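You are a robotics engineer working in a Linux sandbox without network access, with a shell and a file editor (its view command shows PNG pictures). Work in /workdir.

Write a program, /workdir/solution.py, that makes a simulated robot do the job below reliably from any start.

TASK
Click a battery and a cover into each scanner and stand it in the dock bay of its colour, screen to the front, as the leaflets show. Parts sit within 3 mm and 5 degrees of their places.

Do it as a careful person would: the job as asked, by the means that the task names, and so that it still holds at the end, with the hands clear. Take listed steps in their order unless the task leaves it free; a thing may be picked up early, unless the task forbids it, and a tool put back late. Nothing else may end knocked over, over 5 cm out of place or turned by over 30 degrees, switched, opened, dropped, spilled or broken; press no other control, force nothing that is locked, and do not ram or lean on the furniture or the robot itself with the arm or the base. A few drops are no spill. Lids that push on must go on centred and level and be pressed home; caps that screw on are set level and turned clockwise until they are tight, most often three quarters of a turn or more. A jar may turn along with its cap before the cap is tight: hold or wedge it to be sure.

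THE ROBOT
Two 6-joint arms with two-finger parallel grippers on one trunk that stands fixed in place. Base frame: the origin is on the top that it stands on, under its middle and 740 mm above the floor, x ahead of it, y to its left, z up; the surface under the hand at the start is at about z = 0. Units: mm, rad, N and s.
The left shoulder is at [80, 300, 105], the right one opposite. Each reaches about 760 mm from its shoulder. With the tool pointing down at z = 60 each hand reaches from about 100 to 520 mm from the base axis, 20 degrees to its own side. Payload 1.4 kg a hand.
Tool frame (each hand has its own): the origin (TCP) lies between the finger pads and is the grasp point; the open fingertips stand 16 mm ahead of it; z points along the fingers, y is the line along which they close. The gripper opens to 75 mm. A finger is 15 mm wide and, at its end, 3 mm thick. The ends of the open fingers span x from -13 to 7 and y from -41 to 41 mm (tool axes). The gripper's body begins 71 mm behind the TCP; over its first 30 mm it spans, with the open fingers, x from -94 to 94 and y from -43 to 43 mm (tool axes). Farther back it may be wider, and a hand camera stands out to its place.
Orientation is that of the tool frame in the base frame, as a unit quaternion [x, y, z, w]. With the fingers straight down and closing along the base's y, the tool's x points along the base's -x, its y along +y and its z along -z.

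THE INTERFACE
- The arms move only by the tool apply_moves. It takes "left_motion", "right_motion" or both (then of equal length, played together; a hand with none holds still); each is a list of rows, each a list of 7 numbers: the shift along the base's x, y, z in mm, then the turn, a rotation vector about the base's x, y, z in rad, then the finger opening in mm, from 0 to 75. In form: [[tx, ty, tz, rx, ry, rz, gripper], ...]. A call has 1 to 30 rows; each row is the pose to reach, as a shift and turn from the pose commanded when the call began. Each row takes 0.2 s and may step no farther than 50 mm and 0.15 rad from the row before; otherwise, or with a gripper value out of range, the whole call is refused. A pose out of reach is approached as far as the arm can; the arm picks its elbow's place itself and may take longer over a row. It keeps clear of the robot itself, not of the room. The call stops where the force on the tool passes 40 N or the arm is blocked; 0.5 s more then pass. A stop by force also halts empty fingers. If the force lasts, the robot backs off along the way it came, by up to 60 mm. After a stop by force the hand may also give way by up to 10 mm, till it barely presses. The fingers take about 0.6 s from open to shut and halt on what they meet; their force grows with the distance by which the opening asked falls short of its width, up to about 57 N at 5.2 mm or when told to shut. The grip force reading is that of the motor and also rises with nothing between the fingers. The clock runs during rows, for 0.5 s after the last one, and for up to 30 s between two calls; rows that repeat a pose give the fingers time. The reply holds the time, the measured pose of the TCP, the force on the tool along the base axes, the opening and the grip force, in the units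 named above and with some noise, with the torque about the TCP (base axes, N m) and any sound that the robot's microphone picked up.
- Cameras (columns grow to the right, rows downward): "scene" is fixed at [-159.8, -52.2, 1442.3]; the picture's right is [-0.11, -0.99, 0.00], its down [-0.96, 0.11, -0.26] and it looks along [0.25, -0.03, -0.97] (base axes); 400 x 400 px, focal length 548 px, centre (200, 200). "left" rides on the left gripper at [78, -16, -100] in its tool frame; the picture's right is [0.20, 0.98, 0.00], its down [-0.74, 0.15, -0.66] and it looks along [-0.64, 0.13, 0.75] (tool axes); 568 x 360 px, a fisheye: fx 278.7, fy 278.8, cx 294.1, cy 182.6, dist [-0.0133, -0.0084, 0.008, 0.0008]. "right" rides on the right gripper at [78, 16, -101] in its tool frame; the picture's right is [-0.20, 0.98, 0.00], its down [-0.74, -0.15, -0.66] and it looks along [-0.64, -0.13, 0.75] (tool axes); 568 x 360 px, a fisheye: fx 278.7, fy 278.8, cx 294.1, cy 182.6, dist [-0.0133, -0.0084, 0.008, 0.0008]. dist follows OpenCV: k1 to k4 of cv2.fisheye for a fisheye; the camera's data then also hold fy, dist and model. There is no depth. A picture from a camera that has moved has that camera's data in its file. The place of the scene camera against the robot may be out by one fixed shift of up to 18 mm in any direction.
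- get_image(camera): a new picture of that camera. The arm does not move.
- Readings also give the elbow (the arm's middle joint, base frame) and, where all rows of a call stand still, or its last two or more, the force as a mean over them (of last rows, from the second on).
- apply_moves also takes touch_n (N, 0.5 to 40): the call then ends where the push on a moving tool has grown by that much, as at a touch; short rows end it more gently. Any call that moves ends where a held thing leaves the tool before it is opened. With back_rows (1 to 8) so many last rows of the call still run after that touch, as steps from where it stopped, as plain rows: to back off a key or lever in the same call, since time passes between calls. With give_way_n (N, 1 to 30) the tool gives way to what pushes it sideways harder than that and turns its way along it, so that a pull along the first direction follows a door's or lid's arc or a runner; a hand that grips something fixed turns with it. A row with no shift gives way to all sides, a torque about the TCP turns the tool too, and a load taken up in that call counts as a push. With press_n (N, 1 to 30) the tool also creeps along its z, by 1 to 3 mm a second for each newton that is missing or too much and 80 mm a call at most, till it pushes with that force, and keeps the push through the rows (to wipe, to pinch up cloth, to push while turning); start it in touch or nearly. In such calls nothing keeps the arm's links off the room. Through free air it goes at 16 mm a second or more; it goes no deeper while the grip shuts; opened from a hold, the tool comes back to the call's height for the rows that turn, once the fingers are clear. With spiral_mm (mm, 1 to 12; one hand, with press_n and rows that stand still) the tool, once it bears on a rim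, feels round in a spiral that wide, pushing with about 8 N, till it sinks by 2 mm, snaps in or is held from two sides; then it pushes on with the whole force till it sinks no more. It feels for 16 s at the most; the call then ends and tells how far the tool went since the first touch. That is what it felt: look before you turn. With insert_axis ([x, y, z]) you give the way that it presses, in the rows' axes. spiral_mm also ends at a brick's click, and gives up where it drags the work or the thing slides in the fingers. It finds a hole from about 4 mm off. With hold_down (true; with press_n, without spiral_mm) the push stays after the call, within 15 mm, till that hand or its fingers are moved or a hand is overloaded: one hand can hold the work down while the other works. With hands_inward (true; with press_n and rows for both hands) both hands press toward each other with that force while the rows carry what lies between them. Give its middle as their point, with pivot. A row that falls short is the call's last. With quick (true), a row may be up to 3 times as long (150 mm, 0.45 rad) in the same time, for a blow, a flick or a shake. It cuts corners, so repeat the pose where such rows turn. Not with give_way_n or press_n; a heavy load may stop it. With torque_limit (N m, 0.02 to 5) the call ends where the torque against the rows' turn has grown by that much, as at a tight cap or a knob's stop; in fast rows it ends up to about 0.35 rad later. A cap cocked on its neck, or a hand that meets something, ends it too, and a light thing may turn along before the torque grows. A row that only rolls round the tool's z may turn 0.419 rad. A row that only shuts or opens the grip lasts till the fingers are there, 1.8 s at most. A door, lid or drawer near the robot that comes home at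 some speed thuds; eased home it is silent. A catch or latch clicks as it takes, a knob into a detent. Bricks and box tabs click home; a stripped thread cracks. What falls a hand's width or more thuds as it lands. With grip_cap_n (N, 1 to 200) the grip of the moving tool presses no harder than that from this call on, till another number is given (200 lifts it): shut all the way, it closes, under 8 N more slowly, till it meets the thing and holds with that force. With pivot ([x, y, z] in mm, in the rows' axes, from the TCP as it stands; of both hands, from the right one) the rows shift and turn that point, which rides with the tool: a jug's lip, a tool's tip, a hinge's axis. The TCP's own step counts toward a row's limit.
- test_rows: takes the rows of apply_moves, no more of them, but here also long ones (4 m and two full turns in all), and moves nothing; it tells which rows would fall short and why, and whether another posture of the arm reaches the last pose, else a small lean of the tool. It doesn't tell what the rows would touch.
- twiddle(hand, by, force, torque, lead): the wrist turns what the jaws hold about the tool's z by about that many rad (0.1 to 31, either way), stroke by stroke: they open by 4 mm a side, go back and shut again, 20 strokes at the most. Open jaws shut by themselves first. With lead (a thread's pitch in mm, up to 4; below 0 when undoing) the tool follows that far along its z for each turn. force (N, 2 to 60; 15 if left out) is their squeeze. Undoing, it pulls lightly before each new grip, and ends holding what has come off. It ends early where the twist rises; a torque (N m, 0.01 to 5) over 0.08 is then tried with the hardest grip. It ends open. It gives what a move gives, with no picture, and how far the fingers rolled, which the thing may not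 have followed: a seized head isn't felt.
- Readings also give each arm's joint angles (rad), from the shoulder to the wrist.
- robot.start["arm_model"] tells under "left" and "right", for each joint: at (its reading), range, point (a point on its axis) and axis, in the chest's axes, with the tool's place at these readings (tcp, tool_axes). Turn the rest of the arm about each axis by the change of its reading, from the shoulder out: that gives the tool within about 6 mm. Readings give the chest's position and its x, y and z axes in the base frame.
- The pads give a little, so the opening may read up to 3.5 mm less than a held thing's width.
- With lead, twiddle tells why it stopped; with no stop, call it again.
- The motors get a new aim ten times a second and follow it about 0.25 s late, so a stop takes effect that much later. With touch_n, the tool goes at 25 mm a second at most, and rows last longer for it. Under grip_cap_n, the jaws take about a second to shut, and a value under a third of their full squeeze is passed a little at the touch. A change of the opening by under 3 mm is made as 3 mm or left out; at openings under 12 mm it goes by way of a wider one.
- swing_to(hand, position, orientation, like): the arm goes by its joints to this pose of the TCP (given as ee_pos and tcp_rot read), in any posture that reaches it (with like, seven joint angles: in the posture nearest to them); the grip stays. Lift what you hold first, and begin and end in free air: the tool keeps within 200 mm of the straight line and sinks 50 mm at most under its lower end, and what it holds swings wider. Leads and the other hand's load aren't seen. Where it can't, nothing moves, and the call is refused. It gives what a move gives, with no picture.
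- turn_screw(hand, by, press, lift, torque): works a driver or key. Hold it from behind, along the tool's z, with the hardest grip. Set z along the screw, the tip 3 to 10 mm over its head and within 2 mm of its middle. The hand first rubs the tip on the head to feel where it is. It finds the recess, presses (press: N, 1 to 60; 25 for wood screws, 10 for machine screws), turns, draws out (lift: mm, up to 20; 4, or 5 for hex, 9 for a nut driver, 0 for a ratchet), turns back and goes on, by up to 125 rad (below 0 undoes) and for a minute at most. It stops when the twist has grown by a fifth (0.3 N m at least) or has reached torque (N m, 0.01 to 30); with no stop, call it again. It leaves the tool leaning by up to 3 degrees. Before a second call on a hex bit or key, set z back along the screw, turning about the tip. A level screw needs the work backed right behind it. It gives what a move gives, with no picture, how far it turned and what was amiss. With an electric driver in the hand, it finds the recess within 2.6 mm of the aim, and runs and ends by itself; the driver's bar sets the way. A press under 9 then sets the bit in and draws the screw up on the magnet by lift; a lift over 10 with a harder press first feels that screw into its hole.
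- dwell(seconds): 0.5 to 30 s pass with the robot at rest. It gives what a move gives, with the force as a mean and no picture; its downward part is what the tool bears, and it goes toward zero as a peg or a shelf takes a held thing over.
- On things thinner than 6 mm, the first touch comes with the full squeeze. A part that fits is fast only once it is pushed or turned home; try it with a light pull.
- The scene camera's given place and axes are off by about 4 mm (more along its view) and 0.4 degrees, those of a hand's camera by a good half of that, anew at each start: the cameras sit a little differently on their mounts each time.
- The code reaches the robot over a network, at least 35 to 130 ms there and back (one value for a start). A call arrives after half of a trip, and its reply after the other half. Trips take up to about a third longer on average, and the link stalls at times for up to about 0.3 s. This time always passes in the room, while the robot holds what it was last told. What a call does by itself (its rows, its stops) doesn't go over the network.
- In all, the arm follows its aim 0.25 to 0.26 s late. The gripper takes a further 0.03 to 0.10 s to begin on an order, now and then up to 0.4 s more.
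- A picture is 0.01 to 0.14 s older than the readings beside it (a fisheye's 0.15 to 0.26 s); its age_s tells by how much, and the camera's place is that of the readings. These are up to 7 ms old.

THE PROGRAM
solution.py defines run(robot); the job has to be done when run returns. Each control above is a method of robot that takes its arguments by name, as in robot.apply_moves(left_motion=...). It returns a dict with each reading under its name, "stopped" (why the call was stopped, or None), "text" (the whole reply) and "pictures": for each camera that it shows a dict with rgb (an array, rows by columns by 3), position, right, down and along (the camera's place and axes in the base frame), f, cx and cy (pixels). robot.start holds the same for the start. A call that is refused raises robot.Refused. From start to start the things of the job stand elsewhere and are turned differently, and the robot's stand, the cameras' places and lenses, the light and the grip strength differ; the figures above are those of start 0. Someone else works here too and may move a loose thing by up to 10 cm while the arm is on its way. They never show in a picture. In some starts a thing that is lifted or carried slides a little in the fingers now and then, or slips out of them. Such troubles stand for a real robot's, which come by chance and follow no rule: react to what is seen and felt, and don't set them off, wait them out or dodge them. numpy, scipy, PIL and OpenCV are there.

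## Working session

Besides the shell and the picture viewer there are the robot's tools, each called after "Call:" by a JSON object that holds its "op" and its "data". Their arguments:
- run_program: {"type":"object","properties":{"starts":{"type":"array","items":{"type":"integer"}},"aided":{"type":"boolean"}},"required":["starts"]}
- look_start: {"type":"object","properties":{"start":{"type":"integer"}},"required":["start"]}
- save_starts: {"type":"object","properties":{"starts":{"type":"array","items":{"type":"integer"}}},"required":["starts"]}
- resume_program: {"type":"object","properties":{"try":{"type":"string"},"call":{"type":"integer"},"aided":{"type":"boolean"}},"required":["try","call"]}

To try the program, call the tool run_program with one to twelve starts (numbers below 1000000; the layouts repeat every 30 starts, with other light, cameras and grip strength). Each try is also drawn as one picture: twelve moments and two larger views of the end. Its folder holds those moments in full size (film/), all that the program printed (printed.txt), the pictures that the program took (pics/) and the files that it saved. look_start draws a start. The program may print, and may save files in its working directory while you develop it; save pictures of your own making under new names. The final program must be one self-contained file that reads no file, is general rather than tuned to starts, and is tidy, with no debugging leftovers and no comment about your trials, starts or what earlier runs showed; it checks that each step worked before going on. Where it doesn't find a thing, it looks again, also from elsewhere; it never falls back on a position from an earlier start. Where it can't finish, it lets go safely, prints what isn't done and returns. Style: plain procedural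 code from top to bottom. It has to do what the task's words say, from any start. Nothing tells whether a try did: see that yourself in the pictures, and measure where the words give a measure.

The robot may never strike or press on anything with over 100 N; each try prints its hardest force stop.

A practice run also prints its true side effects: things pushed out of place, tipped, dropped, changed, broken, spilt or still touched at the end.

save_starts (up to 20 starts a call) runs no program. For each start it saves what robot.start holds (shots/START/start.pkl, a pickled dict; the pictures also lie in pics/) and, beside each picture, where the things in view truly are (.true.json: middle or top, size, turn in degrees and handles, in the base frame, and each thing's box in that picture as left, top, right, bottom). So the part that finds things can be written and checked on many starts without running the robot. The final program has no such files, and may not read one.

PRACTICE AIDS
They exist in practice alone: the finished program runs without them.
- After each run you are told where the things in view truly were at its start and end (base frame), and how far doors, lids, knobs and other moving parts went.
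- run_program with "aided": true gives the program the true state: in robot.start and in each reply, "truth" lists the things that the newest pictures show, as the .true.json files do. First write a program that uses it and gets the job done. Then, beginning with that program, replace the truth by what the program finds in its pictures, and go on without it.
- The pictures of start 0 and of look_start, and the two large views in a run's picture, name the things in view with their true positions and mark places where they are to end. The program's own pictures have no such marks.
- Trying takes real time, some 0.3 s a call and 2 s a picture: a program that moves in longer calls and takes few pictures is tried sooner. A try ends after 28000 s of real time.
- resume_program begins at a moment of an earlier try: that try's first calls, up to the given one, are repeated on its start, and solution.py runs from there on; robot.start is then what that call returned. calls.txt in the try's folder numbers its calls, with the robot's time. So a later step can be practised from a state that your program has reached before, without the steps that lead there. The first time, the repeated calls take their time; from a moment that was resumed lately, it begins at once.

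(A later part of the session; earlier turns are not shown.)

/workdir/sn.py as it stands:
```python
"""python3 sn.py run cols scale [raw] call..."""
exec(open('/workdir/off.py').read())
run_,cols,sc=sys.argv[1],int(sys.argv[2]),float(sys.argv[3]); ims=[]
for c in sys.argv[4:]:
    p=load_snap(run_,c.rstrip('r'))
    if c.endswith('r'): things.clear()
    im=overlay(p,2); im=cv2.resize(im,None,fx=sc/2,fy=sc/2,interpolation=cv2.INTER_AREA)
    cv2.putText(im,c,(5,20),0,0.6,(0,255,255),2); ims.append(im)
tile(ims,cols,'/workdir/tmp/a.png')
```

```bash
cd /workdir && cat src/60_act.py
```

```text
# ---------------------------------------------------------------- searching

def park(hand):
    """Takes a hand out of the other's way. Returns whether it had to move."""
    home = pointing([255, SIDE[hand] * 315, 165], 0, 0.1)
    away = distance(tool_pose(hand), home) > 30
    if away:
        run_along(hand, plan_way(hand, home))
    return away


def clear_way(hand, goal, skip=()):
    """A path to a tool pose, or None. First parks the other hand where that is near or in the way."""
    other = OTHER[hand]
    both_in_middle = SIDE[other] * tool_pose(other)[1, 3] < 150 and SIDE[hand] * goal[1, 3] < 200
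    if both_in_middle or apart(tool_pose(other), goal) < 300:
        park(other)
    path = plan_way(hand, goal, skip)
    return plan_way(hand, goal, skip) if path is None and park(other) else path


def go_to(hand, goal, skip=()):
    run_along(hand, clear_way(hand, goal, skip))


def covered_by(hand, tools, cells):
    """For tool poses, which points on the table their camera shows well."""
    seen = apply(inverse(tools @ arms[hand]["mount"]), cells)
    column, row = np.moveaxis(project(world["lens"][hand], seen), -1, 0)
    near = (seen[..., 2] > 0) & (np.linalg.norm(seen, axis=-1) < 400)
    return near & (np.abs(column - 290) < 205) & (row > 35) & (row < 140)


def search(done, near=None):
    """Looks from the places that show the most of the table not yet seen, till done() holds."""
    cells = table_spots(range(70, 521, 25), range(-600, 601, 25), [0])[:, :3, 3]
    unseen = np.ones(len(cells))
    if near is not None:
        unseen = 0.01 + np.exp(-0.5 * (np.linalg.norm(cells[:, :2] - near[:2, 3], axis=1) / 80) ** 2)
    spots = table_spots(range(180, 381, 50), range(-520, 521, 65), range(-140, 141, 35))
    views = np.vstack([spots @ pointing([0, 0, height]) for height in (150, 120)])
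    fresh = {hand: joint_room(hand, joints_for(hand, views)) > 0.07 for hand in HANDS}
    shown = {hand: covered_by(hand, views, cells) for hand in HANDS}
    for _ in range(24 if near is None else 10):
        if done():
            return True
        dock = find("dock")
        worth = unseen * (np.abs(cells[:, 1] - (dock["pose"][1, 3] if dock else 0)) < (470 if dock else 300))
        worth[cells[:, 0] > 380] *= 1 if dock else 3
        worth[cells[:, 0] > 480] *= near is not None
        options = []
        for hand in HANDS:
            usable = np.flatnonzero(fresh[hand] & (SIDE[hand] * views[:, 1, 3] > -20))
            q = joints_for(hand, views[usable])
            clear = clearance(hand, q, 75, partner=False) > 15
            gains = shown[hand][usable] @ worth * clear / (1 + 0.12 * np.abs(q - true_joints(hand)).max(1))
            options += zip(gains, [hand] * len(gains), usable)
        _, hand, best = max(options)
        fresh[hand][best % len(spots)::len(spots)] = False
        if arms[hand]["opening"] < 75 and not arms[hand]["held"]:
            set_fingers(hand, 75)
        path = clear_way(hand, views[best])
        if path is not None:
            run_along(hand, path)
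            look_around(hand)
            unseen[shown[hand][best]] *= 0.15
    return done()


# ---------------------------------------------------------------- handling

def servo(hand, target, goal, within, tries=4, point=PADS, height=0.3):
    """Looks and corrects till the tool is within some mm of the pose that goal() gives. Height counts by that share."""
    matters = np.array([1, 1, height, 30, 30, 30])
    for _ in range(tries):
        look_at(hand, target)
        miss = np.linalg.norm(matters * miss_of(hand, goal(), point))
        if miss < within:
            return
        if miss > 25:
            raise Trouble("the %s has moved" % target["kind"])
        if miss > 5:
            checked(slide(hand, goal()))
        nudge(hand, goal(), 0.75 * within, point, matters)
    if np.linalg.norm(matters * miss_of(hand, goal(), point)) > 1.5 + within:
        raise Trouble("the %s hand does not get to its place" % hand)


def close_on(hand, thing, width):
    """Shuts the fingers and, if they hold the thing, ties it to the hand."""
    grip = inverse(tool_pose(hand)) @ thing["pose"]
    set_fingers(hand, 0)
    if abs(arms[hand]["gap"] - width + 1.5) > 4:
        set_fingers(hand, min(75, width + 18))
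        raise Trouble("the fingers missed the %s" % thing["kind"])
    across = max((sign * grip[:3, k] for k in (0, 1) for sign in (1, -1)), key=lambda axis: axis[1])
    grip = frame(turn(np.cross(across, [0, 1, 0])), [0, 0, 0]) @ grip
    grip = shift(y=-apply(grip, [[0, 0, 10]])[0, 1]) @ grip
    thing.update({"hand": hand, "grip": grip, "taken as": grip, "width": width, "unseen": 0})
    arms[hand]["held"] = thing


def let_go(hand, opening):
    thing = arms[hand]["held"]
    relax(hand)
    thing["hand"] = arms[hand]["held"] = None
    set_fingers(hand, opening)
    return thing


def withdraw(hand, up=0.0, back=0.0):
    """Lifts the tool and draws it back along its fingers by so many mm, as far as the arm can."""
    path = straight(hand, tool_pose(hand), shift(z=up) @ tool_pose(hand) @ shift(z=-back), step=5.0)
    path = path[np.minimum.accumulate(joint_room(hand, path)) > min(0.015, joint_room(hand, true_joints(hand)))]
    if len(path):
        checked(follow(hand, path, 14.0))


def pick_up(hand, thing, way):
    """Takes a thing with one of its grips and lifts it. Till that has worked, the pose counts as a snag."""
    side = -np.sign(way["grip"][2, 2])
    over = SIZE[thing["kind"]][2] + 7 - TIP_HEIGHT[thing["kind"]]

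    def above(height):
        return thing["pose"] @ shift(z=side * height) @ inverse(way["grip"])

    world["snags"].append(above(0))
    thing["failures"] += 1
    go_to(hand, above(42))
    set_fingers(hand, way["opening"])
    look_around(hand)
    if not any(thing is other for other in things):
        raise Trouble("the %s is not where it was" % thing["kind"])
    servo(hand, thing, lambda: above(38), 3)
    roomy = room_at(hand, above(0), way["opening"], [thing])[0] >= 1
    if not roomy or not accepted(hand, straight(hand, above(35), above(-2))):
        raise Trouble("the %s cannot be taken as planned" % thing["kind"])
    if way["opening"] < way["width"] + 15 or thing["askew"]:
        checked(slide(hand, above(over + 3)))
        servo(hand, thing, lambda: above(over), 1.5, tries=3)
    checked(slide(hand, above(0)))
    servo(hand, thing, lambda: above(0), 1.5, tries=3, height=0.8 if thing["kind"] == "battery" else 0.55)
    close_on(hand, thing, way["width"])
    world["snags"].pop()
    thing.update(failures=0, askew=False)
    withdraw(hand, up=35)
    check_hold(take_picture(hand))


def put_down(hand, spot):
    """Lays what a hand holds on a spot of the table, and sees that it lies there."""
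    thing = arms[hand]["held"]

    def above(height):
        return shift(z=height) @ spot @ inverse(thing["grip"])

    world["snags"].append(above(0))
    go_to(hand, above(35), [thing])
    look_around(hand)
    if room_on_table(thing, spot[None])[0] < 3:
        raise Trouble("the place for the %s is no longer free" % thing["kind"])
    checked(slide(hand, above(8)))
    checked(slide(hand, above(-3), 4.0, free=False))
    if tool_pose(hand)[2, 3] > above(9)[2, 3]:
        raise Trouble("something lies under the %s" % thing["kind"])
    world["snags"].pop()
    let_go(hand, min(75, thing["width"] + 14))
    lay_flat(thing, thing["pose"], 2.5, 0.04)
    withdraw(hand, up=40)
    look_at(hand, thing)


def lay_aside(hand):
    """Lays what a hand holds on a free spot nearby."""
    thing = arms[hand]["held"]
    if thing["kind"] == "scanner" and from_front(thing):
        about = end_for_end(thing["grip"])
        hand_over(hand, thing, grip_for("scanner", np.pi / 2, 0, held_at(thing["grip"] @ about) - 44) @ about)
        hand = OTHER[hand]
    spots = table_spots(range(170, 381, 30), range(-420, 421, 30), range(0, 360, 20))
    spots = spots[room_on_table(thing, spots) > 20]
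    spots = spots[joint_room(hand, joints_for(hand, spots @ inverse(thing["grip"]))) > 0.15]
    spots = spots[np.argsort([distance(spot, thing["pose"]) for spot in spots])[:200]]
    spots = spots[room_at(hand, spots @ inverse(thing["grip"]), thing["width"] + 14) > 5]
    if not len(spots):
        raise Trouble("there is no room to lay the %s down" % thing["kind"])
    risk = risk_at(hand, spots @ inverse(thing["grip"]))
    put_down(hand, spots[(risk + np.arange(len(spots)) / 20).argmin()])


def set_down(hand):
    """Lowers what a hand holds over a free spot till it touches, and lets go. It needs no view of the grip."""
    thing = arms[hand]["held"]
    spots = table_spots(range(200, 351, 30), SIDE[hand] * np.arange(0, 391, 30), range(-90, 91, 45))
    tools = spots @ pointing([0, 0, 130])
    fine = (joint_room(hand, joints_for(hand, tools)) > 0.1) & (room_at(hand, spots @ pointing([0, 0, 25]), 75) > 5)
    room = np.min([room_on_table(thing, spots @ flat(0, 0, yaw)) for yaw in (0, np.pi / 2)], 0)
    away = np.array([distance(tool, tool_pose(hand)) for tool in tools])
    start = tools[(np.minimum(room, 40) + 99 * fine - away / 20).argmax()]
    go_to(hand, start)
    for depth in range(8, 140, 8):
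        stopped = slide(hand, shift(z=-depth) @ start, 4.0, free=False)["stopped"]
        if stopped or not 20 <= tool_pose(hand)[2, 3] <= start[2, 3] - depth + 12:
            break
    if thing["hand"]:
        lose(let_go(hand, 75))
    withdraw(hand, up=60)


def drag(thing):
    """With the fingertips on top of it, draws a thing that no grip fits to where it has more room, or lays it over."""
    back = inverse(thing["pose"])
    over = apply(thing["pose"], [[0, 0, SIZE[thing["kind"]][2] / 2]]) + [0, 0, 200]
    drop = min(entry(piece, apply(back, over)[0], -back[None, :3, 2])[0] for piece in shape_of(thing))
    leans = product((0, 0.3, -0.3, 0.6, -0.6), np.radians(range(-135, 181, 45)))
    tools = np.array([pointing(over[0] - [0, 0, drop], yaw, tilt) for tilt, yaw in leans]) @ shift(*np.negative(TIPS))
    hand, best = best_reach(tools, thing)
    steps = 50 * turn(np.outer(np.radians(range(0, 360, 30)), [0, 0, 1]))[:, :, 0]
    spots = frame(np.eye(3), steps) @ thing["pose"]
    worth = np.minimum(room_on_table(thing, spots), 30) - np.hypot(spots[:, 0, 3] - 270, spots[:, 1, 3] / 2) / 3
    worth += 999 * (room_at(hand, frame(np.eye(3), steps) @ tools[best], 0, [thing]) > 2) - steps @ thing["pose"][:3, 2]
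    touch = back @ tools[best]
    world["snags"].append(tools[best])
    go_to(hand, shift(z=35) @ tools[best], [thing])
    set_fingers(hand, 45)
    servo(hand, thing, lambda: shift(z=30) @ thing["pose"] @ touch, 3)
    set_fingers(hand, 0)
    checked(slide(hand, shift(z=5) @ thing["pose"] @ touch))
    low = shift(z=-22) @ thing["pose"] @ touch
    world["snags"].pop()
    thing["failures"] = 0
    lose(thing)
    legs = straight(hand, tool_pose(hand), low), straight(hand, low, shift(*steps[worth.argmax()]) @ low)
    follow(hand, np.vstack(legs), 6.0, free=False)
    withdraw(hand, up=45)
    set_fingers(hand, 75)


def press(hand, scanner, goal, limit, rim=np.inf):
    """Pushes down ever harder, up to a click or a force, while it steers toward the pose that goal() gives.

    Returns whether the tool was seen to be stuck on a rim of that height.
    """
    clicks, stuck = world["clicks"], False
    for _ in range(limit // 3):
        force = arms[hand]["force"][2]
        picture = take_picture(hand)
        if fit_hold(picture) and glance(picture, scanner):
            miss = miss_of(hand, goal(), PADS)
            aside, high = np.hypot(*miss[:2]), -miss[2]
            stuck = aside > 1.5 and high > rim - 1.5 or high > 0.6 * rim + 0.5
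            if stuck and aside > 1.5 and force > 7:
                break
        if force > limit or push(hand, goal(), 4.0)["stopped"] or world["clicks"] > clicks:
            break
    relax(hand)
    return stuck and world["clicks"] == clicks


def fit_part(hand, part, scanner):
    """Sets the held battery or cover on its seat and presses till it clicks."""
    kind = part["kind"]
    yaw, rim = seat_turn(hand, part["grip"], scanner, kind), RIM[kind]

    def above(height):
        return shift(z=height) @ seat_of(scanner["pose"], kind) @ flat(0, 0, yaw) @ inverse(part["grip"])

    go_to(hand, above(rim + 25))
    servo(hand, scanner, lambda: above(rim + 22), 3)
    for _ in range(4):
        checked(slide(hand, above(rim + 6)))
        servo(hand, scanner, lambda: above(rim + 4), 0.7, tries=5)
        clicks = world["clicks"]
        slide(hand, shift(z=above(rim - 5)[2, 3] - tool_pose(hand)[2, 3]) @ tool_pose(hand), 4.0, free=False)
        stuck = world["clicks"] == clicks and part["hand"] and press(hand, scanner, lambda: above(0), PRESS, rim)
        if not stuck or not part["hand"]:
            break
    else:
        raise Trouble("the %s does not go into its seat" % kind)
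    scanner[kind] = "home" if world["clicks"] > clicks else "loose"
    if part["hand"]:
        forget(let_go(hand, part["width"] + 10))
    withdraw(hand, up=35)


def press_home(scanner, kind):
    """Presses with the fingertips on a battery or cover that lies in its seat but was not heard to click."""
    def above(height, yaw):
        return scanner["pose"] @ pointing([0, 0, SEAT[kind] + SIZE[kind][2] + height], yaw) @ shift(*np.negative(TIPS))

    yaws = np.radians([90, -90, 0, 180])
    hand, best = best_reach(np.array([above(0, yaw) for yaw in yaws]), scanner)
    yaw = yaws[best]
    world["snags"].append(above(0, yaw))
    go_to(hand, above(35, yaw), [scanner])
    set_fingers(hand, 45)
    servo(hand, scanner, lambda: above(30, yaw), 3)
    if not sits_in_seat(take_picture(hand), scanner, kind, 5.5):
        scanner[kind], world["last seen"] = None, scanner["pose"]
        raise Trouble("the %s does not lie in its seat" % kind)
    set_fingers(hand, 0)
    checked(slide(hand, above(10, yaw)))
    servo(hand, scanner, lambda: above(9, yaw), 1.5)
    clicks = world["clicks"]
    checked(slide(hand, above(-4, yaw), 4.0, free=False))
    if world["clicks"] == clicks:
        press(hand, scanner, lambda: above(0, yaw), PRESS + 8)
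    world["snags"].pop()
    withdraw(hand, up=35)
    set_fingers(hand, 75)
    look_at(hand, scanner)
    if world["clicks"] == clicks and not sits_in_seat(take_picture(hand), scanner, kind, 2):
        scanner[kind], world["last seen"] = None, scanner["pose"]
        raise Trouble("the %s does not click in" % kind)
    scanner[kind] = "home"


def from_front(scanner):
    """Whether a held scanner is held from the screen side."""
    return scanner["grip"][2, 2] > 0


def hand_over(giver, scanner, grip):
    """Passes a scanner to the other hand, which takes it from the other side with this grip."""
    taker = OTHER[giver]
    behind, front = (taker, scanner["grip"]) if from_front(scanner) else (giver, grip)
    steeper = max(0.0, 0.7 - slant_of(front))
    shown = frame(turn([np.radians(60) + steeper / 2, 0, 0]), [0, 0, 135 + 80 * steeper]) @ end_for_end(front)

    def short(length):
        return scanner["pose"] @ inverse(grip) @ shift(z=-length)

    go_to(giver, flat(235, 0, np.pi * (behind == "left")) @ shown @ inverse(scanner["grip"]))
    check_hold(take_picture(giver))
    if abs(held_at(grip) - held_at(scanner["grip"])) < 37:
        raise Trouble("the scanner has slid in the fingers")
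    set_fingers(taker, 75)
    run_along(taker, plan_way(taker, short(60)))
    servo(taker, scanner, lambda: short(50), 3)
    checked(slide(taker, short(0)))
    servo(taker, scanner, lambda: short(0), 1.5, tries=3)
    close_on(taker, scanner, scanner["width"])
    arms[giver]["held"] = None
    set_fingers(giver, 75)
    withdraw(giver, back=55)
    check_hold(take_picture(taker))


def in_bay(scanner, height=0.0, back=0.0, lean=0.0):
    """A scanner's pose so high above its place in the dock and so far to the back, leaning back by an angle."""
    bent = shift(*FOOT) @ twist([0, 0, back, lean, 0, 0]) @ shift(*np.negative(FOOT))
    return shift(z=height) @ bay_pose(scanner["colour"]) @ bent


def stand_in_dock(hand, scanner):
    """Brings the held scanner's foot into the mouth of its bay, and stands it there."""
    dock, depth = find("dock"), BAY_TOP - BAY_FLOOR

    def above(height, back=0.0):
        return in_bay(scanner, height, back) @ inverse(scanner["grip"])

    go_to(hand, above(depth + 18, -50))
    look_at(hand, dock)
    checked(slide(hand, above(depth + 9)))
    servo(hand, dock, lambda: above(depth + 6), 1.3, point=apply(scanner["grip"], [FOOT])[0])
    for height in (depth - 8, 8):
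        lower_in_bay(hand, scanner, height, 1)
    stand_upright(hand, scanner, WEIGHT)


def lower_in_bay(hand, scanner, height, back, lean=0.0):
    """Leads the held scanner toward a pose in its bay, and sees that it has gone down."""
    checked(slide(hand, in_bay(scanner, height, back, lean) @ inverse(scanner["grip"]), 6.0, free=False))
    look_at(hand, find("dock"))
    if scanner["pose"][2, 3] > in_bay(scanner, max(height, 0) + 6)[2, 3]:
        raise Trouble("the scanner does not go into its bay")


def stand_upright(hand, scanner, weight):
    """Lets go of a scanner in its bay, where it tips back at the least jolt.

    So it is first rocked forward, which brings its foot to the back wall, and the joints shed the weight they bore.
    """
    arm, lean = arms[hand], 0.0
    lower_in_bay(hand, scanner, -1, 4, -0.105)
    for _ in range(3):
        lower_in_bay(hand, scanner, -5, 4, lean)
        off = untwist(inverse(in_bay(scanner)) @ scanner["pose"])[3]
        if abs(off) < 0.009:
            break
        lean -= off
    for _ in range(2):
        if scanner["pose"][2, 3] > in_bay(scanner, 1.2)[2, 3]:
            push(hand, in_bay(scanner) @ inverse(scanner["grip"]), 2.0)
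    eased = -jacobian(hand, true_joints(hand), scanner["pose"][:3, 3])[2] * weight / STIFFNESS
    command(hand, [arm["q"] + eased] * 3)
    arm["play"] = arm["play"] - eased
    if scanner["hand"]:
        let_go(hand, scanner["width"] + 11)
    withdraw(hand, back=60)
    expect_in_bay(hand, scanner)


def expect_in_bay(hand, scanner):
    """Sees that a scanner stands in its bay, or else notes it as lost."""
    if not any(check_bay(take_picture(hand), scanner) for _ in range(2)):
        scanner["docked"] = False
        lose(scanner)
        raise Trouble("the scanner is not seen standing in its bay")


def inspect(scanner):
    """Looks once more whether a docked scanner still stands in its bay, and how it leans."""
    hand = docking_hand(scanner["colour"])
    go_to(hand, in_bay(scanner) @ inverse(docking_grip(hand, scanner["colour"], 30)) @ shift(z=-65))
    look_at(hand, find("dock"))
    expect_in_bay(hand, scanner)


def straighten(scanner):
    """Takes hold of a scanner that leans in its bay, and stands it again."""
    hand, dock = docking_hand(scanner["colour"]), find("dock")
    grip = docking_grip(hand, scanner["colour"], 30)

    def short(length):
        return in_bay(scanner, lean=scanner["lean"]) @ inverse(grip) @ shift(z=-length)

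    scanner["straightened"] = scanner.get("straightened", 0) + 1
    go_to(hand, short(60))
    set_fingers(hand, 72)
    servo(hand, dock, lambda: short(45), 2.5)
    checked(slide(hand, short(0)))
    servo(hand, dock, lambda: short(0), 2, height=0.6)
    scanner.update(pose=in_bay(scanner, lean=scanner["lean"]))
    close_on(hand, scanner, SIZE["scanner"][0])
    scanner["docked"] = False
    check_hold(take_picture(hand))
    stand_upright(hand, scanner, 0.0)
```

```bash
cd /workdir && cat src/70_job.py src/10_head.py
```

```text
# ---------------------------------------------------------------- the job

def seek(kind, colour=None):
    """Searches, if need be, till a thing of this kind is known."""
    def found():
        return [thing for thing in all_of(kind, colour) if not thing["lost"]]

    known = find(kind, colour)
    if not (known and search(found, known["pose"]) or search(found)):
        world["troubles"] += 6
        raise Trouble("no %s is to be seen" % kind)
    return found()[0]


def take_up(thing):
    """Picks a thing up in whatever way it can be taken, or else drags it."""
    for _, hand, way in picks(thing):
        return pick_up(hand, thing, way)
    drag(thing)


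def move(thing, spots, costs):
    """Brings a thing to a cheap one of these spots, or a step toward it."""
    if not picks(thing):
        return drag(thing)
    hand, way, spot = plan_move(thing, spots, costs)
    pick_up(hand, thing, way)
    put_down(hand, spot)


def bring_to_middle(scanner):
    """Moves a scanner to where both hands can work at it, or first moves what lies in the way there."""
    loose = [thing for thing in things if thing["kind"] != "dock" and not thing.get("docked")]
    spots = table_spots(range(200, 321, 30), range(-80, 81, 20), range(-180, 180, 15))
    spots = spots[handy(scanner, spots, loose)]
    costs = np.hypot(spots[:, 0, 3] - 250, spots[:, 1, 3]) / 40 + np.abs(np.arctan2(spots[:, 0, 0], -spots[:, 1, 0]))
    others = [thing for thing in loose if thing is not scanner]
    blocked = np.array([room_on_table(scanner, spots, [thing for thing in things if thing is not other]) < 16
                        for other in others]).reshape(-1, len(spots))
    if not blocked.any(0).all():
        return move(scanner, spots, np.where(blocked.any(0), np.inf, costs))
    best = (costs + 5 * blocked.sum(0)).argmin()
    blocker = others[blocked[:, best].argmax()]
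    yaws = np.degrees(yaw_of(blocker["pose"])) + np.arange(-45, 46, 15)
    aside = table_spots(range(170, 351, 30), range(-420, 421, 30), yaws)
    balls = apply(aside, load_balls(blocker["kind"])[:, :3])
    clear = block_distance(balls, spots[best], np.array(SIZE["scanner"]) / 2).min(1) > 40
    move(blocker, aside[clear], np.linalg.norm(aside[clear, :2, 3] - blocker["pose"][:2, 3], axis=1) / 100)


def fetch(kind, scanner):
    """Takes up a battery or cover so that it can be fitted, or else lays one where it can be taken so."""
    seek(kind)
    ways = [(hand, way) for hand, way in product(HANDS, grips(kind))
            if way["serves"] and seat_turn(hand, way["grip"], scanner, kind) is not None]
    options = [(cost, hand, way, part) for part in all_of(kind) for cost, hand, way in picks(part)]
    if not options:
        return drag(min(all_of(kind), key=lambda part: apart(part["pose"], scanner["pose"])))
    direct = [any(option[1] == hand and option[2] is way for hand, way in ways) for option in options]
    best = np.argmin([option[0] - 3 * straightaway for option, straightaway in zip(options, direct)])
    _, hand, way, part = options[best]
    if direct[best]:
        return pick_up(hand, part, way)
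    side = 1 if kind == "battery" else -1
    yaws = np.degrees(yaw_of(scanner["pose"])) + np.arange(-75, 76, 15)
    spots = table_spots(range(200, 351, 30), side * np.arange(60, 421, 30), yaws)
    turned = np.abs(np.arccos(np.clip(spots[:, :2, 0] @ scanner["pose"][:2, 0], -1, 1)))
    move(part, spots, np.hypot(spots[:, 0, 3] - 300, spots[:, 1, 3] - side * 220) / 100 + turned)


def go_on_holding(hand, scanner, needs):
    """Brings what a hand holds to its place, or lays it aside where the grip is no good for that."""
    thing = arms[hand]["held"]
    if thing["unseen"] > 1:
        return set_down(hand)
    if thing["kind"] == needs and not scanner["askew"] and seat_turn(hand, thing["grip"], scanner, needs) is not None:
        return fit_part(hand, thing, scanner)
    if thing is scanner and not needs:
        along = held_at(scanner["grip"])
        if from_front(scanner) and docks(hand, scanner["colour"], scanner["grip"], 0.04) and along > 15:
            return stand_in_dock(hand, scanner)
        from_behind = not from_front(scanner) and scanner["grip"][0, 1] < -0.9
        if from_behind and hand != docking_hand(scanner["colour"]) and along < 10:
            return hand_over(hand, scanner, docking_grip(OTHER[hand], scanner["colour"], max(along + 46, 30)))
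    lay_aside(hand)


def next_step(colour):
    """Does the next thing that the scanner of this colour needs."""
    if missing() > world["missed"]:
        search(lambda: missing() <= world["missed"], world["last seen"])
    world["missed"] = missing()
    seek("dock")
    scanner = seek("scanner", colour)
    needs = next((kind for kind in SEAT if scanner.get(kind) != "home"), None)
    for hand in HANDS:
        if arms[hand]["held"]:
            return go_on_holding(hand, scanner, needs)
    for thing in sorted(things, key=lambda thing: -thing["pose"][2, 3]):
        if thing["askew"]:
            return take_up(thing)
    if scanner.get("docked"):
        return None if finished(colour) else straighten(scanner)
    if scanner.get(needs):
        return press_home(scanner, needs)
    takes = [pick for pick in picks(scanner, hands=[OTHER[docking_hand(colour)]]) if pick[2]["serves"]]
    if not handy(scanner, scanner["pose"][None], [scanner])[0] or not (needs or takes):
        bring_to_middle(scanner)
    elif needs:
        fetch(needs, scanner)
    else:
        pick_up(takes[0][1], scanner, takes[0][2])


def recover():
    """Frees the hands after a step has failed, and notes what has slipped from them."""
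    for hand in sorted(HANDS, key=lambda hand: bool(arms[hand]["held"])):
        arm = arms[hand]
        relax(hand)
        command(hand, [arm["q"] + arm["play"]] * 2)
        if tool_pose(hand)[2, 3] < 50 or clearance(hand, true_joints(hand), arm["gap"], load_of(hand))[0] < 12:
            withdraw(hand, up=35) if arm["held"] else withdraw(hand, back=45)


def attempt(step, *arguments):
    """Runs a step. Where it fails, says why and frees the hands."""
    for action in (lambda: step(*arguments), recover, recover):
        try:
            return action()
        except Exception as trouble:
            world["troubles"] += 1
            print("Trouble:", trouble)


def finished(colour):
    """Whether the scanner of this colour stands in its bay, upright or as well as it could be stood."""
    return any(scanner.get("docked") and (scanner["lean"] < UPRIGHT or scanner.get("straightened", 0) > 4)
               for scanner in all_of("scanner", colour))


def complete(colour):
    """Works at the scanner of this colour till it is finished, or till too much has gone wrong."""
    patience = world["troubles"] + 20
    for _ in range(60):
        if not finished(colour) and world["troubles"] < patience:
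            attempt(next_step, colour)


def report():
    """Prints what is not done."""
    for colour in COLOURS:
        scanner = find("scanner", colour) or {}
        steps = ["its %s is not clicked in" % kind for kind in SEAT if scanner.get(kind) != "home"]
        if not scanner.get("docked") or scanner["lean"] >= UPRIGHT:
            print("Not done, %s scanner: %s." % (colour, ", ".join(steps + ["it does not stand upright in its bay"])))
    if all(finished(colour) for colour in COLOURS):
        print("All four scanners stand in their bays.")


def work():
    """Does the scanners in the leaflet's order, looks them over, and clears the hands."""
    for colour in COLOURS:
        complete(colour)
    for colour in COLOURS:
        if finished(colour):
            attempt(inspect, find("scanner", colour))
        complete(colour)
    for step, hand in product((lay_aside, lay_aside, set_down, set_down), HANDS):
        if arms[hand]["held"]:
            attempt(step, hand)
    for hand in HANDS * 2:
        attempt(park, hand)
    report()


def run(robot):
    things.clear()
    world.update({"robot": robot, "lens": robot.start["pictures"], "spread": np.zeros((30 + 3 * SLOTS,) * 2),
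                  "looks": 0, "clicks": 0, "troubles": 0, "snags": [], "missed": 0, "last seen": None})
    for hand in HANDS:
        set_up_arm(hand, robot.start)
    work()
"""Clicks a battery and a cover into each scanner and stands it in the dock bay of its colour.

The hand cameras find every part by fitting its outline to the picture. The same fits correct the arms' joint
readings. Each scanner is brought to where both hands reach, gets its battery and its cover there, is passed from one
hand to the other so that it is held from the screen side, and is lowered into its bay.

Units are mm, rad and N. A pose is a 4 x 4 matrix. A part's own frame stands in the middle of its underside as it lies
on the table, with x across it, y toward its head and z up.
"""
from functools import lru_cache
from itertools import product

import cv2
import numpy as np
from scipy.spatial import ConvexHull
from scipy.spatial.transform import Rotation

HANDS = ("left", "right")
SIDE = {"left": 1, "right": -1}
OTHER = {"left": "right", "right": "left"}
COLOURS = ("red", "yellow", "green", "blue")

# The parts: width, length and height; how high a part's seat lies in the scanner, and the rim above that seat.
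SIZE = {"scanner": (56, 150, 28), "battery": (36, 56, 18), "cover": (52, 72, 13.5)}
SEAT = {"battery": 10.0, "cover": 18.0}
RIM = {"battery": 9.0, "cover": 3.0}
SEAT_TURNS = {"battery": (0,), "cover": (0, np.pi)}
FOOT = (0, -74.8, 9)  # the middle of a scanner's lower end
WEIGHT = 2.3  # of a whole scanner
PRESS = 26  # the push for a click
UPRIGHT = 0.03  # how far a docked scanner may lean back
BAY_PITCH, BAY_TOP, BAY_FLOOR = 87.3, 39.6, 12.0
PAINT = {"table": (170, 160, 135), "red": (150, 50, 48), "yellow": (165, 135, 35), "green": (50, 120, 70),
         "blue": (55, 90, 165), "black": (58, 58, 62), "grey": (165, 165, 168), "shade": (130, 130, 130),
         "print": (105, 105, 108), "orange": (200, 120, 50), "finger": (60, 60, 65), "blind": (60, 60, 65)}
PAINT.update({"lit " + name: np.multiply(PAINT[name], 1.5) for name in COLOURS})

# The hands: points in the tool frame, and how high over a part's underside the fingertips stay when they take it.
PADS, TIPS = (0, 0, 12), (0, 0, 16.5)
TIP_HEIGHT = {"scanner": 4.0, "battery": 12.5, "cover": 3.0}

# The arms.
JOINTS = [0, 1, 3, 4, 5, 6]  # the readings that belong to real joints
PLAY = np.array([0.006, 0.014, 0.014, 0.012, 0.011, 0.011])  # how far an aim has to lead to overcome friction
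LASH = np.full(6, 0.002)  # how far a link lags behind its motor
STIFFNESS = np.array([80, 80, 80, 10, 10, 10]) * 1000.0
JITTER = 0.002  # how far a joint jumps when it breaks loose
MISREAD = np.radians([0.7, 0.7, 0.9, 2.2, 2.2, 3.0])  # spread of the readings' lasting errors
SLOP = np.radians([0.18, 0.15, 0.2, 0.25, 0.25, 0.2])  # spread of the errors that change with the posture

# What is known. world["spread"] is the covariance of 15 errors for each arm and of x, y and yaw for each thing.
SLOTS = 40
arms = {}
things = []
world = {}


class Trouble(Exception):
    """A step did not work out."""


# ---------------------------------------------------------------- poses

def turn(vector):
    return Rotation.from_rotvec(vector).as_matrix()


def frame(rotation, place):
    rotation, place = np.asarray(rotation, float), np.asarray(place, float)
    pose = np.zeros(np.broadcast_shapes(rotation.shape[:-2], place.shape[:-1]) + (4, 4))
    pose[..., :3, :3], pose[..., :3, 3], pose[..., 3, 3] = rotation, place, 1
    return pose


def shift(x=0.0, y=0.0, z=0.0):
    return frame(np.eye(3), [x, y, z])


def flat(x, y, yaw):
    """A pose on the table."""
    return frame(turn([0, 0, yaw]), [x, y, 0])


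def yaw_of(pose):
    return np.arctan2(pose[1, 0], pose[0, 0])


def twist(six):
    """The pose for a shift and a rotation vector."""
    return frame(turn(six[3:]), six[:3])


def untwist(pose):
    return np.r_[pose[:3, 3], Rotation.from_matrix(pose[:3, :3]).as_rotvec()]


def inverse(pose):
    return np.linalg.inv(pose)


def apply(pose, points):
    return np.asarray(points, float) @ np.swapaxes(pose[..., :3, :3], -1, -2) + pose[..., None, :3, 3]


def pointing(place, yaw=0.0, tilt=0.0):
    """Tool pose that points down, tilted toward where its camera looks and then turned about the vertical."""
    return frame(turn([0, 0, yaw]) @ turn([0, -tilt, 0]) @ np.diag([-1.0, 1, -1]), place)


def distance(first, second):
    """How far two poses differ, in mm at the ends of a small part."""
    return np.linalg.norm(untwist(inverse(first) @ second) * [1, 1, 1, 30, 30, 30])


def apart(first, second):
    """How far two poses are apart, seen from above."""
    return np.linalg.norm(first[:2, 3] - second[:2, 3])
```

```bash
cd /workdir && cat tr.sh dev_log.py && V=xx W=200 ./tr.sh 034_start95 60 150
```

```text
#!/bin/bash
# tr.sh run from to  : compact log
awk -v a=$2 -v b=$3 '$1>=a && $1<=b' /workdir/runs/$1/out.txt | grep -v -E "${V:-nudge}" | sed -E 's/ +/ /g; s/^ ?([0-9]+) [0-9]+ [0-9]+/\1/; s/\. / /g; s/\.\]/]/g; s/; the commanded pose.*//' | cut -c1-${W:-170}


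# ---- dev hooks
import pickle, copy, time, traceback, os
np.set_printoptions(precision=2, suppress=True, linewidth=200)
OUT = open('out.txt', 'w', buffering=1); DEPTH = [0]; CALLS = [0]; NOW = [0.]; LAST = {}
T0 = time.time(); QLOG = []
def say(*a): _print(f'{CALLS[0]:4d} {NOW[0]:4.0f} {time.time() - T0:4.0f}', ' ' * DEPTH[0], *a, file=OUT)
_print = print
def print(*a):
    if a[0] != 'Trouble:': _print(*a, '| troubles', world['troubles'], 'calls', CALLS[0])
def brief(a):
    if isinstance(a, dict): return (a.get('colour') or '') + a['kind'] + str(a['pose'][:2, 3].round()) if 'kind' in a else 'pic' if 'rgb' in a else 'way%.1f' % a.get('cost', 0)
    if isinstance(a, np.ndarray): return str(a[:3, 3].round()) if a.shape == (4, 4) else 'arr'
    return 'fn' if callable(a) else str(a)[:30] if not isinstance(a, (list, tuple)) else '[..]'
def truth_line(only=''):
    return ' '.join('%s(%.0f,%.0f,%.0f %d/%d)' % (t['name'].split()[-1][0], *t['centre'], t['yaw'], t.get('tilt') or 0) for t in LAST.get('truth', []) if 'trial' not in t['name'] and 'leaf' not in t['name'] and only in t['name'])
def traced(name, quiet=False):
    f = globals()[name]
    def g(*a, **k):
        if not quiet: say(name, *map(brief, a))
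        DEPTH[0] += not quiet
        try: return f(*a, **k)
        except Exception as e:
            if not hasattr(e, 'said'):
                say('TROUBLE', e); e.said = 1
                if not isinstance(e, Trouble): say('Error', traceback.format_exc()); _print('BUG', repr(e))
                if 'truth' in LAST: say('truth', truth_line())
            raise
        finally: DEPTH[0] -= not quiet
    globals()[name] = g if name != 'search' else lambda done, near=None: done() or g(done, near)
class Spy:
    def __init__(s, r): s.r = r; s.start = r.start; s.Refused = r.Refused
    def __getattr__(s, n):
        def f(**k):
            CALLS[0] += 1; r = getattr(s.r, n)(**k); NOW[0] = r.get('t', NOW[0])
            if 'truth' in r: LAST['truth'] = r['truth']
            if n == 'apply_moves':
                LAST['reply'] = r
                if r['stopped']: say('STOP', r['stopped'])
            for line in r['text'].split('\n'):
                if any(w in line.lower() for w in ('sound', 'click', 'thud', 'heard')) or n == 'apply_moves' and any(w in line for w in ('short', 'command', 'slid', 'reach')) and not r['stopped']: say('SOUND', line[:300])
            if n == 'test_rows':
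                for key in r:
                    if 'fall short' in key: say('REFUSED', str(r[key])[:150])
            return r
        return f
_take = take_picture
def take_picture(hand):
    p = _take(hand); os.makedirs('snap', exist_ok=True)
    pickle.dump((hand, {k: v for k, v in p.items() if k not in ('soft', 'tones')}, arms, things, {k: v for k, v in world.items() if k not in ('robot', 'lens')}), open(f'snap/{CALLS[0]}.pkl', 'wb'))
    return p
_fit = fit
def fit(picture, pieces, expected, spread, others, guess=None, reaches=(10, 6, 3, 2)):
    f = LAST['fit'] = _fit(picture, pieces, expected, spread, others, guess, reaches); QLOG.append(f); del QLOG[:-20]; return f
DEG = np.array([1, 1, 1, 57, 57, 57])
_glance = glance
def glance(picture, target):
    hand = picture['hand']; b = inverse(tool_pose(hand)) @ target['pose']
    try: return _glance(picture, target)
    finally: say('look', brief(target), 'q%.2f s%.2f' % (LAST['fit']['quality'], LAST['fit']['share']), 'change', (untwist(inverse(b) @ inverse(tool_pose(hand)) @ target['pose']) * DEG).round(1), status(hand, target))
def status(hand, target):
    h = arms[hand]['held']
    if not h or target['kind'] != 'dock' and h['kind'] not in SEAT: return ''
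    seat = bay_pose(h['colour']) @ shift(*FOOT) if target['kind'] == 'dock' else seat_of(target['pose'], h['kind'])
    r = untwist(inverse(seat) @ h['pose'] @ shift(*FOOT if target['kind'] == 'dock' else ()))
    if abs(r[5]) > 2: r = untwist(inverse(seat @ flat(0, 0, np.pi)) @ h['pose'])
    return 'REL %s F %s' % ((r * DEG).round(1), arms[hand]['force'])
_hold = fit_hold
def fit_hold(picture):
    t = arms[picture['hand']]['held']
    if not t: return True
    b = t['grip']; QLOG.clear(); r = _hold(picture)
    say('hold', r, *['%.2f' % f['quality'] for f in QLOG], 'gap', arms[picture['hand']]['gap'], 'change', (untwist(inverse(b) @ t['grip']) * DEG).round(1)); return r
_nudge = nudge
def nudge(hand, goal, within, point, m):
    d, c = np.linalg.norm(m * miss_of(hand, goal, point)), CALLS[0]; _nudge(hand, goal, within, point, m)
    say('nudge %.1f -> %.1f in %d' % (d, np.linalg.norm(m * miss_of(hand, goal, point)), CALLS[0] - c))
_survey = survey
def survey(picture):
    n = len(things); _survey(picture)
    say('survey', picture['hand'], n, '->', len(things), ''.join((t['colour'] or t['kind'].upper())[0] for t in things if t.get('seen') == world['looks']), 'missing', missing())
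_askew = adopt_askew
def adopt_askew(picture, thing):
    _askew(picture, thing)
    if thing['askew']: say('ASKEW', thing['kind'], thing['colour'], (thing['pose'] @ shift(z=SIZE[thing['kind']][2] / 2))[:3, 3].round(), Rotation.from_matrix(thing['pose'][:3, :3]).as_euler('ZXY', True).round(), truth_line(thing['kind']))
for _n in 'go_to park servo pick_up put_down press_home close_on let_go fit_part hand_over stand_in_dock stand_upright inspect straighten drag set_down take_up bring_to_middle fetch move lay_aside recover search'.split(): traced(_n)
traced('next_step', True)
_bay = check_bay
def check_bay(picture, scanner):
    r = _bay(picture, scanner)
    if r or LAST['fit']['quality'] > 0.4: say('BAY', scanner['colour'], r, 'q%.2f s%.2f' % (LAST['fit']['quality'], LAST['fit']['share']), (untwist(inverse(bay_pose(scanner['colour']) @ shift(*FOOT)) @ eye_pose(picture['hand']) @ LAST['fit']['pose'] @ shift(*FOOT)) * DEG).round(1), [(t['centre'][0], t.get('tilt')) for t in LAST.get('truth', []) if 'scanner' == t['name'].split()[-1] and abs(t['centre'][1] - bay_pose(scanner['colour'])[1, 3]) < 30 and t['centre'][2] > 60])
    return r
_sits = sits_in_seat
def sits_in_seat(picture, scanner, kind, within):
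    r = _sits(picture, scanner, kind, within); say('sits', kind, r, 'q%.2f s%.2f' % (LAST['fit']['quality'], LAST['fit']['share']), untwist(inverse(seat_of(scanner['pose'], kind)) @ eye_pose(picture['hand']) @ LAST['fit']['pose']) * DEG); return r
_attempt = attempt
def attempt(step, *a):
    if world['troubles'] > 30 or NOW[0] > 2600 or RESUME and CALLS[0] > RESUME[1] + SPAN: raise KeyboardInterrupt
    return _attempt(step, *a)
_run = run
RESUME = None; SPAN = 9999
def resume(robot, name, call):
    hand, p, a, t, w = pickle.load(open(f'/workdir/runs/{name}/snap/{call}.pkl', 'rb'))
    arms.update(a); things[:] = t; world.update(w); CALLS[0] = call
    for x in things:
        for k, v in dict(askew=False, failures=0, unseen=0, lean=0.0).items(): x.setdefault(k, v)
        if x['hand']: x.setdefault('taken as', x['grip'])
    world.update(robot=robot, lens={h: p for h in HANDS}, troubles=0)
    if 'experiment' in globals(): return experiment(hand)
    if arms[hand]['held']: fit_hold(take_picture(hand))
    work()
def run(robot):
    try: resume(Spy(robot), *RESUME) if RESUME else _run(Spy(robot))
    except KeyboardInterrupt: _print('DEV ABORT')
    except Exception: traceback.print_exc(file=OUT); _print('CRASH')
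    say('END', truth_line())
60 nudge 3.8 -> 1.8 in 1
61 look battery[371 240] q0.96 s1.00 change [-0.2 -0.7 0.1 -0.1 0 -0.1] 
63 servo left battery[371 240] fn 1.5
64 look battery[371 241] q0.90 s1.00 change [ 0.4 -1.1 -0.4 -0.1 -0.1 -0.1] 
70 nudge 1.5 -> 0.6 in 6
71 look battery[371 241] q0.92 s1.00 change [ 0.2 -0.5 -0.3 -0.1 -0.1 -0 ] 
71 close_on left battery[371 241] 36
74 hold True 0.93 gap 35.0 change [ 0.2 -0 -0.1 -0.3 -0 -0.1]
74 fit_part left battery[369 242] redscanner[229 0]
74 go_to left [227 0 75]
76 servo left redscanner[229 0] fn 3
77 hold True 0.89 0.89 gap 35.0 change [ 0.1 -0 -0 -0 -0 0.1]
77 look redscanner[229 -0] q0.73 s0.52 change [ 2.3 -0.9 1.6 -0 -0.3 0 ] REL [-1.5 0.6 32.1 -0.5 0.8 0.1] F [0.4 0 1.3]
78 servo left redscanner[229 -0] fn 0.7
79 hold True 0.86 0.87 gap 35.0 change [ 0 0 0.1 0.3 0 -0 ]
79 look redscanner[229 -0] q0.67 s0.55 change [ 0.8 -0.5 0.2 -0 -0.1 -0.1] REL [-0.8 0.9 15.5 0.3 0.1 0.2] F [ 1.6 -1.7 -0.2]
85 nudge 1.3 -> 0.6 in 6
86 hold True 0.97 gap 35.0 change [-0 -0.1 0.1 -0 0 -0.1]
86 look redscanner[230 1] q0.64 s0.57 change [-1.8 2.7 0.8 0.2 0 -0 ] REL [ 1.5 -2.9 10.7 -0.4 0.4 0.1] F [-0.4 1.2 0.8]
91 nudge 3.3 -> 0.5 in 5
92 hold True 0.96 gap 35.0 change [ 0 0.1 -0.1 0 -0 -0 ]
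92 look redscanner[230 1] q0.65 s0.54 change [-0.3 0.3 0.1 -0 0 -0.2] REL [ 0.4 -0.1 12.9 0.7 0.4 0.2] F [ 0 0.9 -1.5]
98 nudge 0.8 -> 0.6 in 6
99 hold True 0.96 gap 35.0 change [-0 -0 0 0 -0 0]
99 look redscanner[230 1] q0.65 s0.54 change [-0 0.1 0.1 -0 -0 -0 ] REL [ 0.3 -0.2 12.9 0.7 0.4 -0 ] F [ 0.3 -0.4 -0.3]
104 nudge 0.8 -> 0.5 in 5
105 hold True 0.96 gap 35.0 change [-0 0 0 -0 0 -0]
105 look redscanner[231 1] q0.67 s0.54 change [-0.3 0.4 0.2 -0 -0 0.2] REL [ 0.2 -0.1 13 0.7 0.4 -0.2] F [-0.4 0 -0.3]
107 hold True 0.97 gap 35.0 change [ 0 -0 0 0 -0 0]
107 look redscanner[231 1] q0.66 s0.54 change [ 1.2 1 0.4 0.1 -0.2 0 ] REL [-0.2 -0.6 9.2 0.9 0.3 -0.1] F [ 1.8 -1.9 8.2]
109 hold True 0.97 gap 35.0 change [-0 -0 0 -0 0 0]
109 look redscanner[232 1] q0.68 s0.54 change [-0.4 0.4 -0.2 -0 0 0 ] REL [-0.2 -0.5 9.1 0.6 0.2 0.1] F [1.6 0.2 9 ]
111 hold True 0.96 gap 35.0 change [-0 -0 0 0 0 0]
111 look redscanner[231 1] q0.68 s0.54 change [ 0 -0.3 -0.6 -0.1 0 -0 ] REL [-0.2 -0.6 9.1 0.5 0.1 0.1] F [ 0.2 0 13.7]
113 hold True 0.97 gap 35.0 change [-0 -0 -0.1 -0.1 0 0 ]
113 look redscanner[232 1] q0.68 s0.54 change [-0.7 0.3 -1.2 -0.1 0.2 0 ] REL [-0.3 -0.5 8.7 -0.3 -0.1 0.1] F [-0.2 1.1 17.8]
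115 hold True 0.97 gap 35.0 change [-0 -0 0 -0 0 -0]
115 look redscanner[232 1] q0.69 s0.54 change [-0.2 -0.1 -0.3 -0 0 0 ] REL [-0.3 -0.5 8.7 -0.4 -0.1 0.1] F [-0.6 1.1 21.1]
117 hold True 0.97 gap 35.0 change [ 0 0 -0 -0 -0 0]
117 look redscanner[232 1] q0.69 s0.54 change [-0.1 -0.1 -0.3 -0 0 -0 ] REL [-0.2 -0.5 8.6 -0.4 -0.1 0.1] F [ 0.8 0.1 24.4]
119 hold True 0.97 gap 35.0 change [ 0 0 -0 -0 -0 -0]
119 look redscanner[232 1] q0.69 s0.54 change [-1.7 -1.4 -3.4 -0.3 0.5 -0 ] REL [-0.2 -0.4 8.1 -0.6 0.1 0.1] F [ 0.7 0.2 26.9]
121 servo left redscanner[232 1] fn 0.7
122 hold True 0.97 gap 35.0 change [-0 -0 0 -0.1 -0 0 ]
122 look redscanner[231 1] q0.68 s0.54 change [ 0 -0.2 1.8 -0 -0.2 0.1] REL [-0.2 -0.5 9.2 -0.3 0.6 -0 ] F [-0.2 0 -2.6]
126 nudge 1.3 -> 0.5 in 4
127 hold True 0.95 gap 35.0 change [-0 0 -0 -0 0 -0]
127 look redscanner[231 1] q0.68 s0.54 change [ 0.1 -0.2 -0.5 -0.1 0 -0 ] REL [ 0 0.8 13.7 0.2 0.1 -0.3] F [ 1 -1.5 -0.3]
133 nudge 0.7 -> 0.7 in 6
134 hold True 0.96 gap 35.0 change [-0 -0 0 0.1 -0 0 ]
134 look redscanner[231 1] q0.66 s0.54 change [ 0.2 -0.1 0.3 -0 -0.1 0 ] REL [ 0.2 -0.4 12.1 -0.1 0.2 -0.3] F [-0.5 0.4 -1.2]
137 hold True 0.96 gap 35.0 change [ 0 -0 0 -0 -0 0]
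137 look redscanner[232 1] q0.66 s0.53 change [ 0.7 0.1 0.2 -0 -0.1 -0.1] REL [-0.2 -0.5 8.6 -0.1 0.1 -0.3] F [ 1.4 -1.9 5.6]
139 hold True 0.97 gap 35.0 change [ 0 0 -0 -0 -0 0]
139 look redscanner[232 1] q0.66 s0.54 change [-0.2 0.6 -0.1 0 0 -0 ] REL [-0.2 -0.4 8.6 0.1 0.2 -0.2] F [ 1 -2.7 7.5]
141 hold True 0.97 gap 35.0 change [ 0 0 -0 -0 -0 -0]
141 look redscanner[232 1] q0.66 s0.54 change [-0 0.1 -0.1 -0 -0 0 ] REL [-0.2 -0.4 8.6 0.1 0.2 -0.2] F [ 0.7 -1.9 12.2]
143 hold True 0.97 gap 35.0 change [ 0 -0 0 0 -0 0]
143 look redscanner[232 1] q0.66 s0.54 change [-0.4 0.4 -0.6 -0 0.1 0 ] REL [-0.2 -0.4 8.6 0.1 0.1 -0.2] F [ 0.7 -1.5 15.8]
145 hold True 0.97 gap 35.0 change [-0 -0 -0 -0 -0 0]
145 look redscanner[232 1] q0.66 s0.54 change [ 0.2 0.1 -0.2 -0 -0 0 ] REL [-0.2 -0.4 8.6 0.1 0 -0.2] F [ 1.9 -1.8 20.2]
147 hold True 0.97 gap 35.0 change [-0 0 -0 -0.1 -0 -0 ]
147 look redscanner[232 1] q0.66 s0.54 change [-0.4 -0.3 -1.3 -0.1 0.2 -0 ] REL [-0.2 -0.4 8.6 0.1 -0.1 -0.2] F [ 0.7 -1.5 21.6]
149 hold True 0.97 gap 35.0 change [ 0 0 -0.1 -0.1 -0 -0 ]
149 look redscanner[232 1] q0.66 s0.54 change [-1.2 -0.9 -1.2 -0.2 0.2 -0 ] REL [-0.2 -0.4 8.5 0.1 -0.2 -0.2] F [ 0.5 -1.1 26.3]
```

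```bash
cd /workdir && python3 sn.py 034_start95 2 1.4 77 77r 105 105r && V='nudge|hold|look' W=200 ./tr.sh 034_start95 0 80
```

```text
0 search fn None
3 survey left 0 -> 2 DB missing 11
6 survey left 2 -> 8 DygbBBB missing 5
9 survey right 8 -> 10 DbCC missing 3
12 survey right 10 -> 12 CCC missing 1
15 survey left 12 -> 12 BB missing 1
18 survey right 12 -> 12 ybBCCCC missing 1
18 park right
23 survey left 12 -> 12 DBgBBB missing 1
23 park left
28 survey right 12 -> 13 DybCCCr missing 0
28 bring_to_middle redscanner[321 -10]
28 move redscanner[321 -10] arr arr
28 pick_up right redscanner[321 -10] way0.6
28 go_to right [331 -11 63]
32 survey right 13 -> 13 DygbCr missing 0
32 servo right redscanner[321 -11] fn 3
37 servo right redscanner[322 -11] fn 1.5
38 close_on right redscanner[321 -10] 56
41 put_down right [230 0 0]
41 go_to right [219 0 56] [.]
45 survey right 13 -> 13 B missing 0
47 let_go right 70
51 fetch battery redscanner[230 0]
51 pick_up left battery[371 240] way0.0
51 go_to left [372 241 71]
51 park right
58 survey left 13 -> 13 BgBBB missing 0
58 servo left battery[371 240] fn 3
63 servo left battery[371 240] fn 1.5
71 close_on left battery[371 241] 36
74 fit_part left battery[369 242] redscanner[229 0]
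74 go_to left [227 0 75]
76 servo left redscanner[229 0] fn 3
78 servo left redscanner[229 -0] fn 0.7
```

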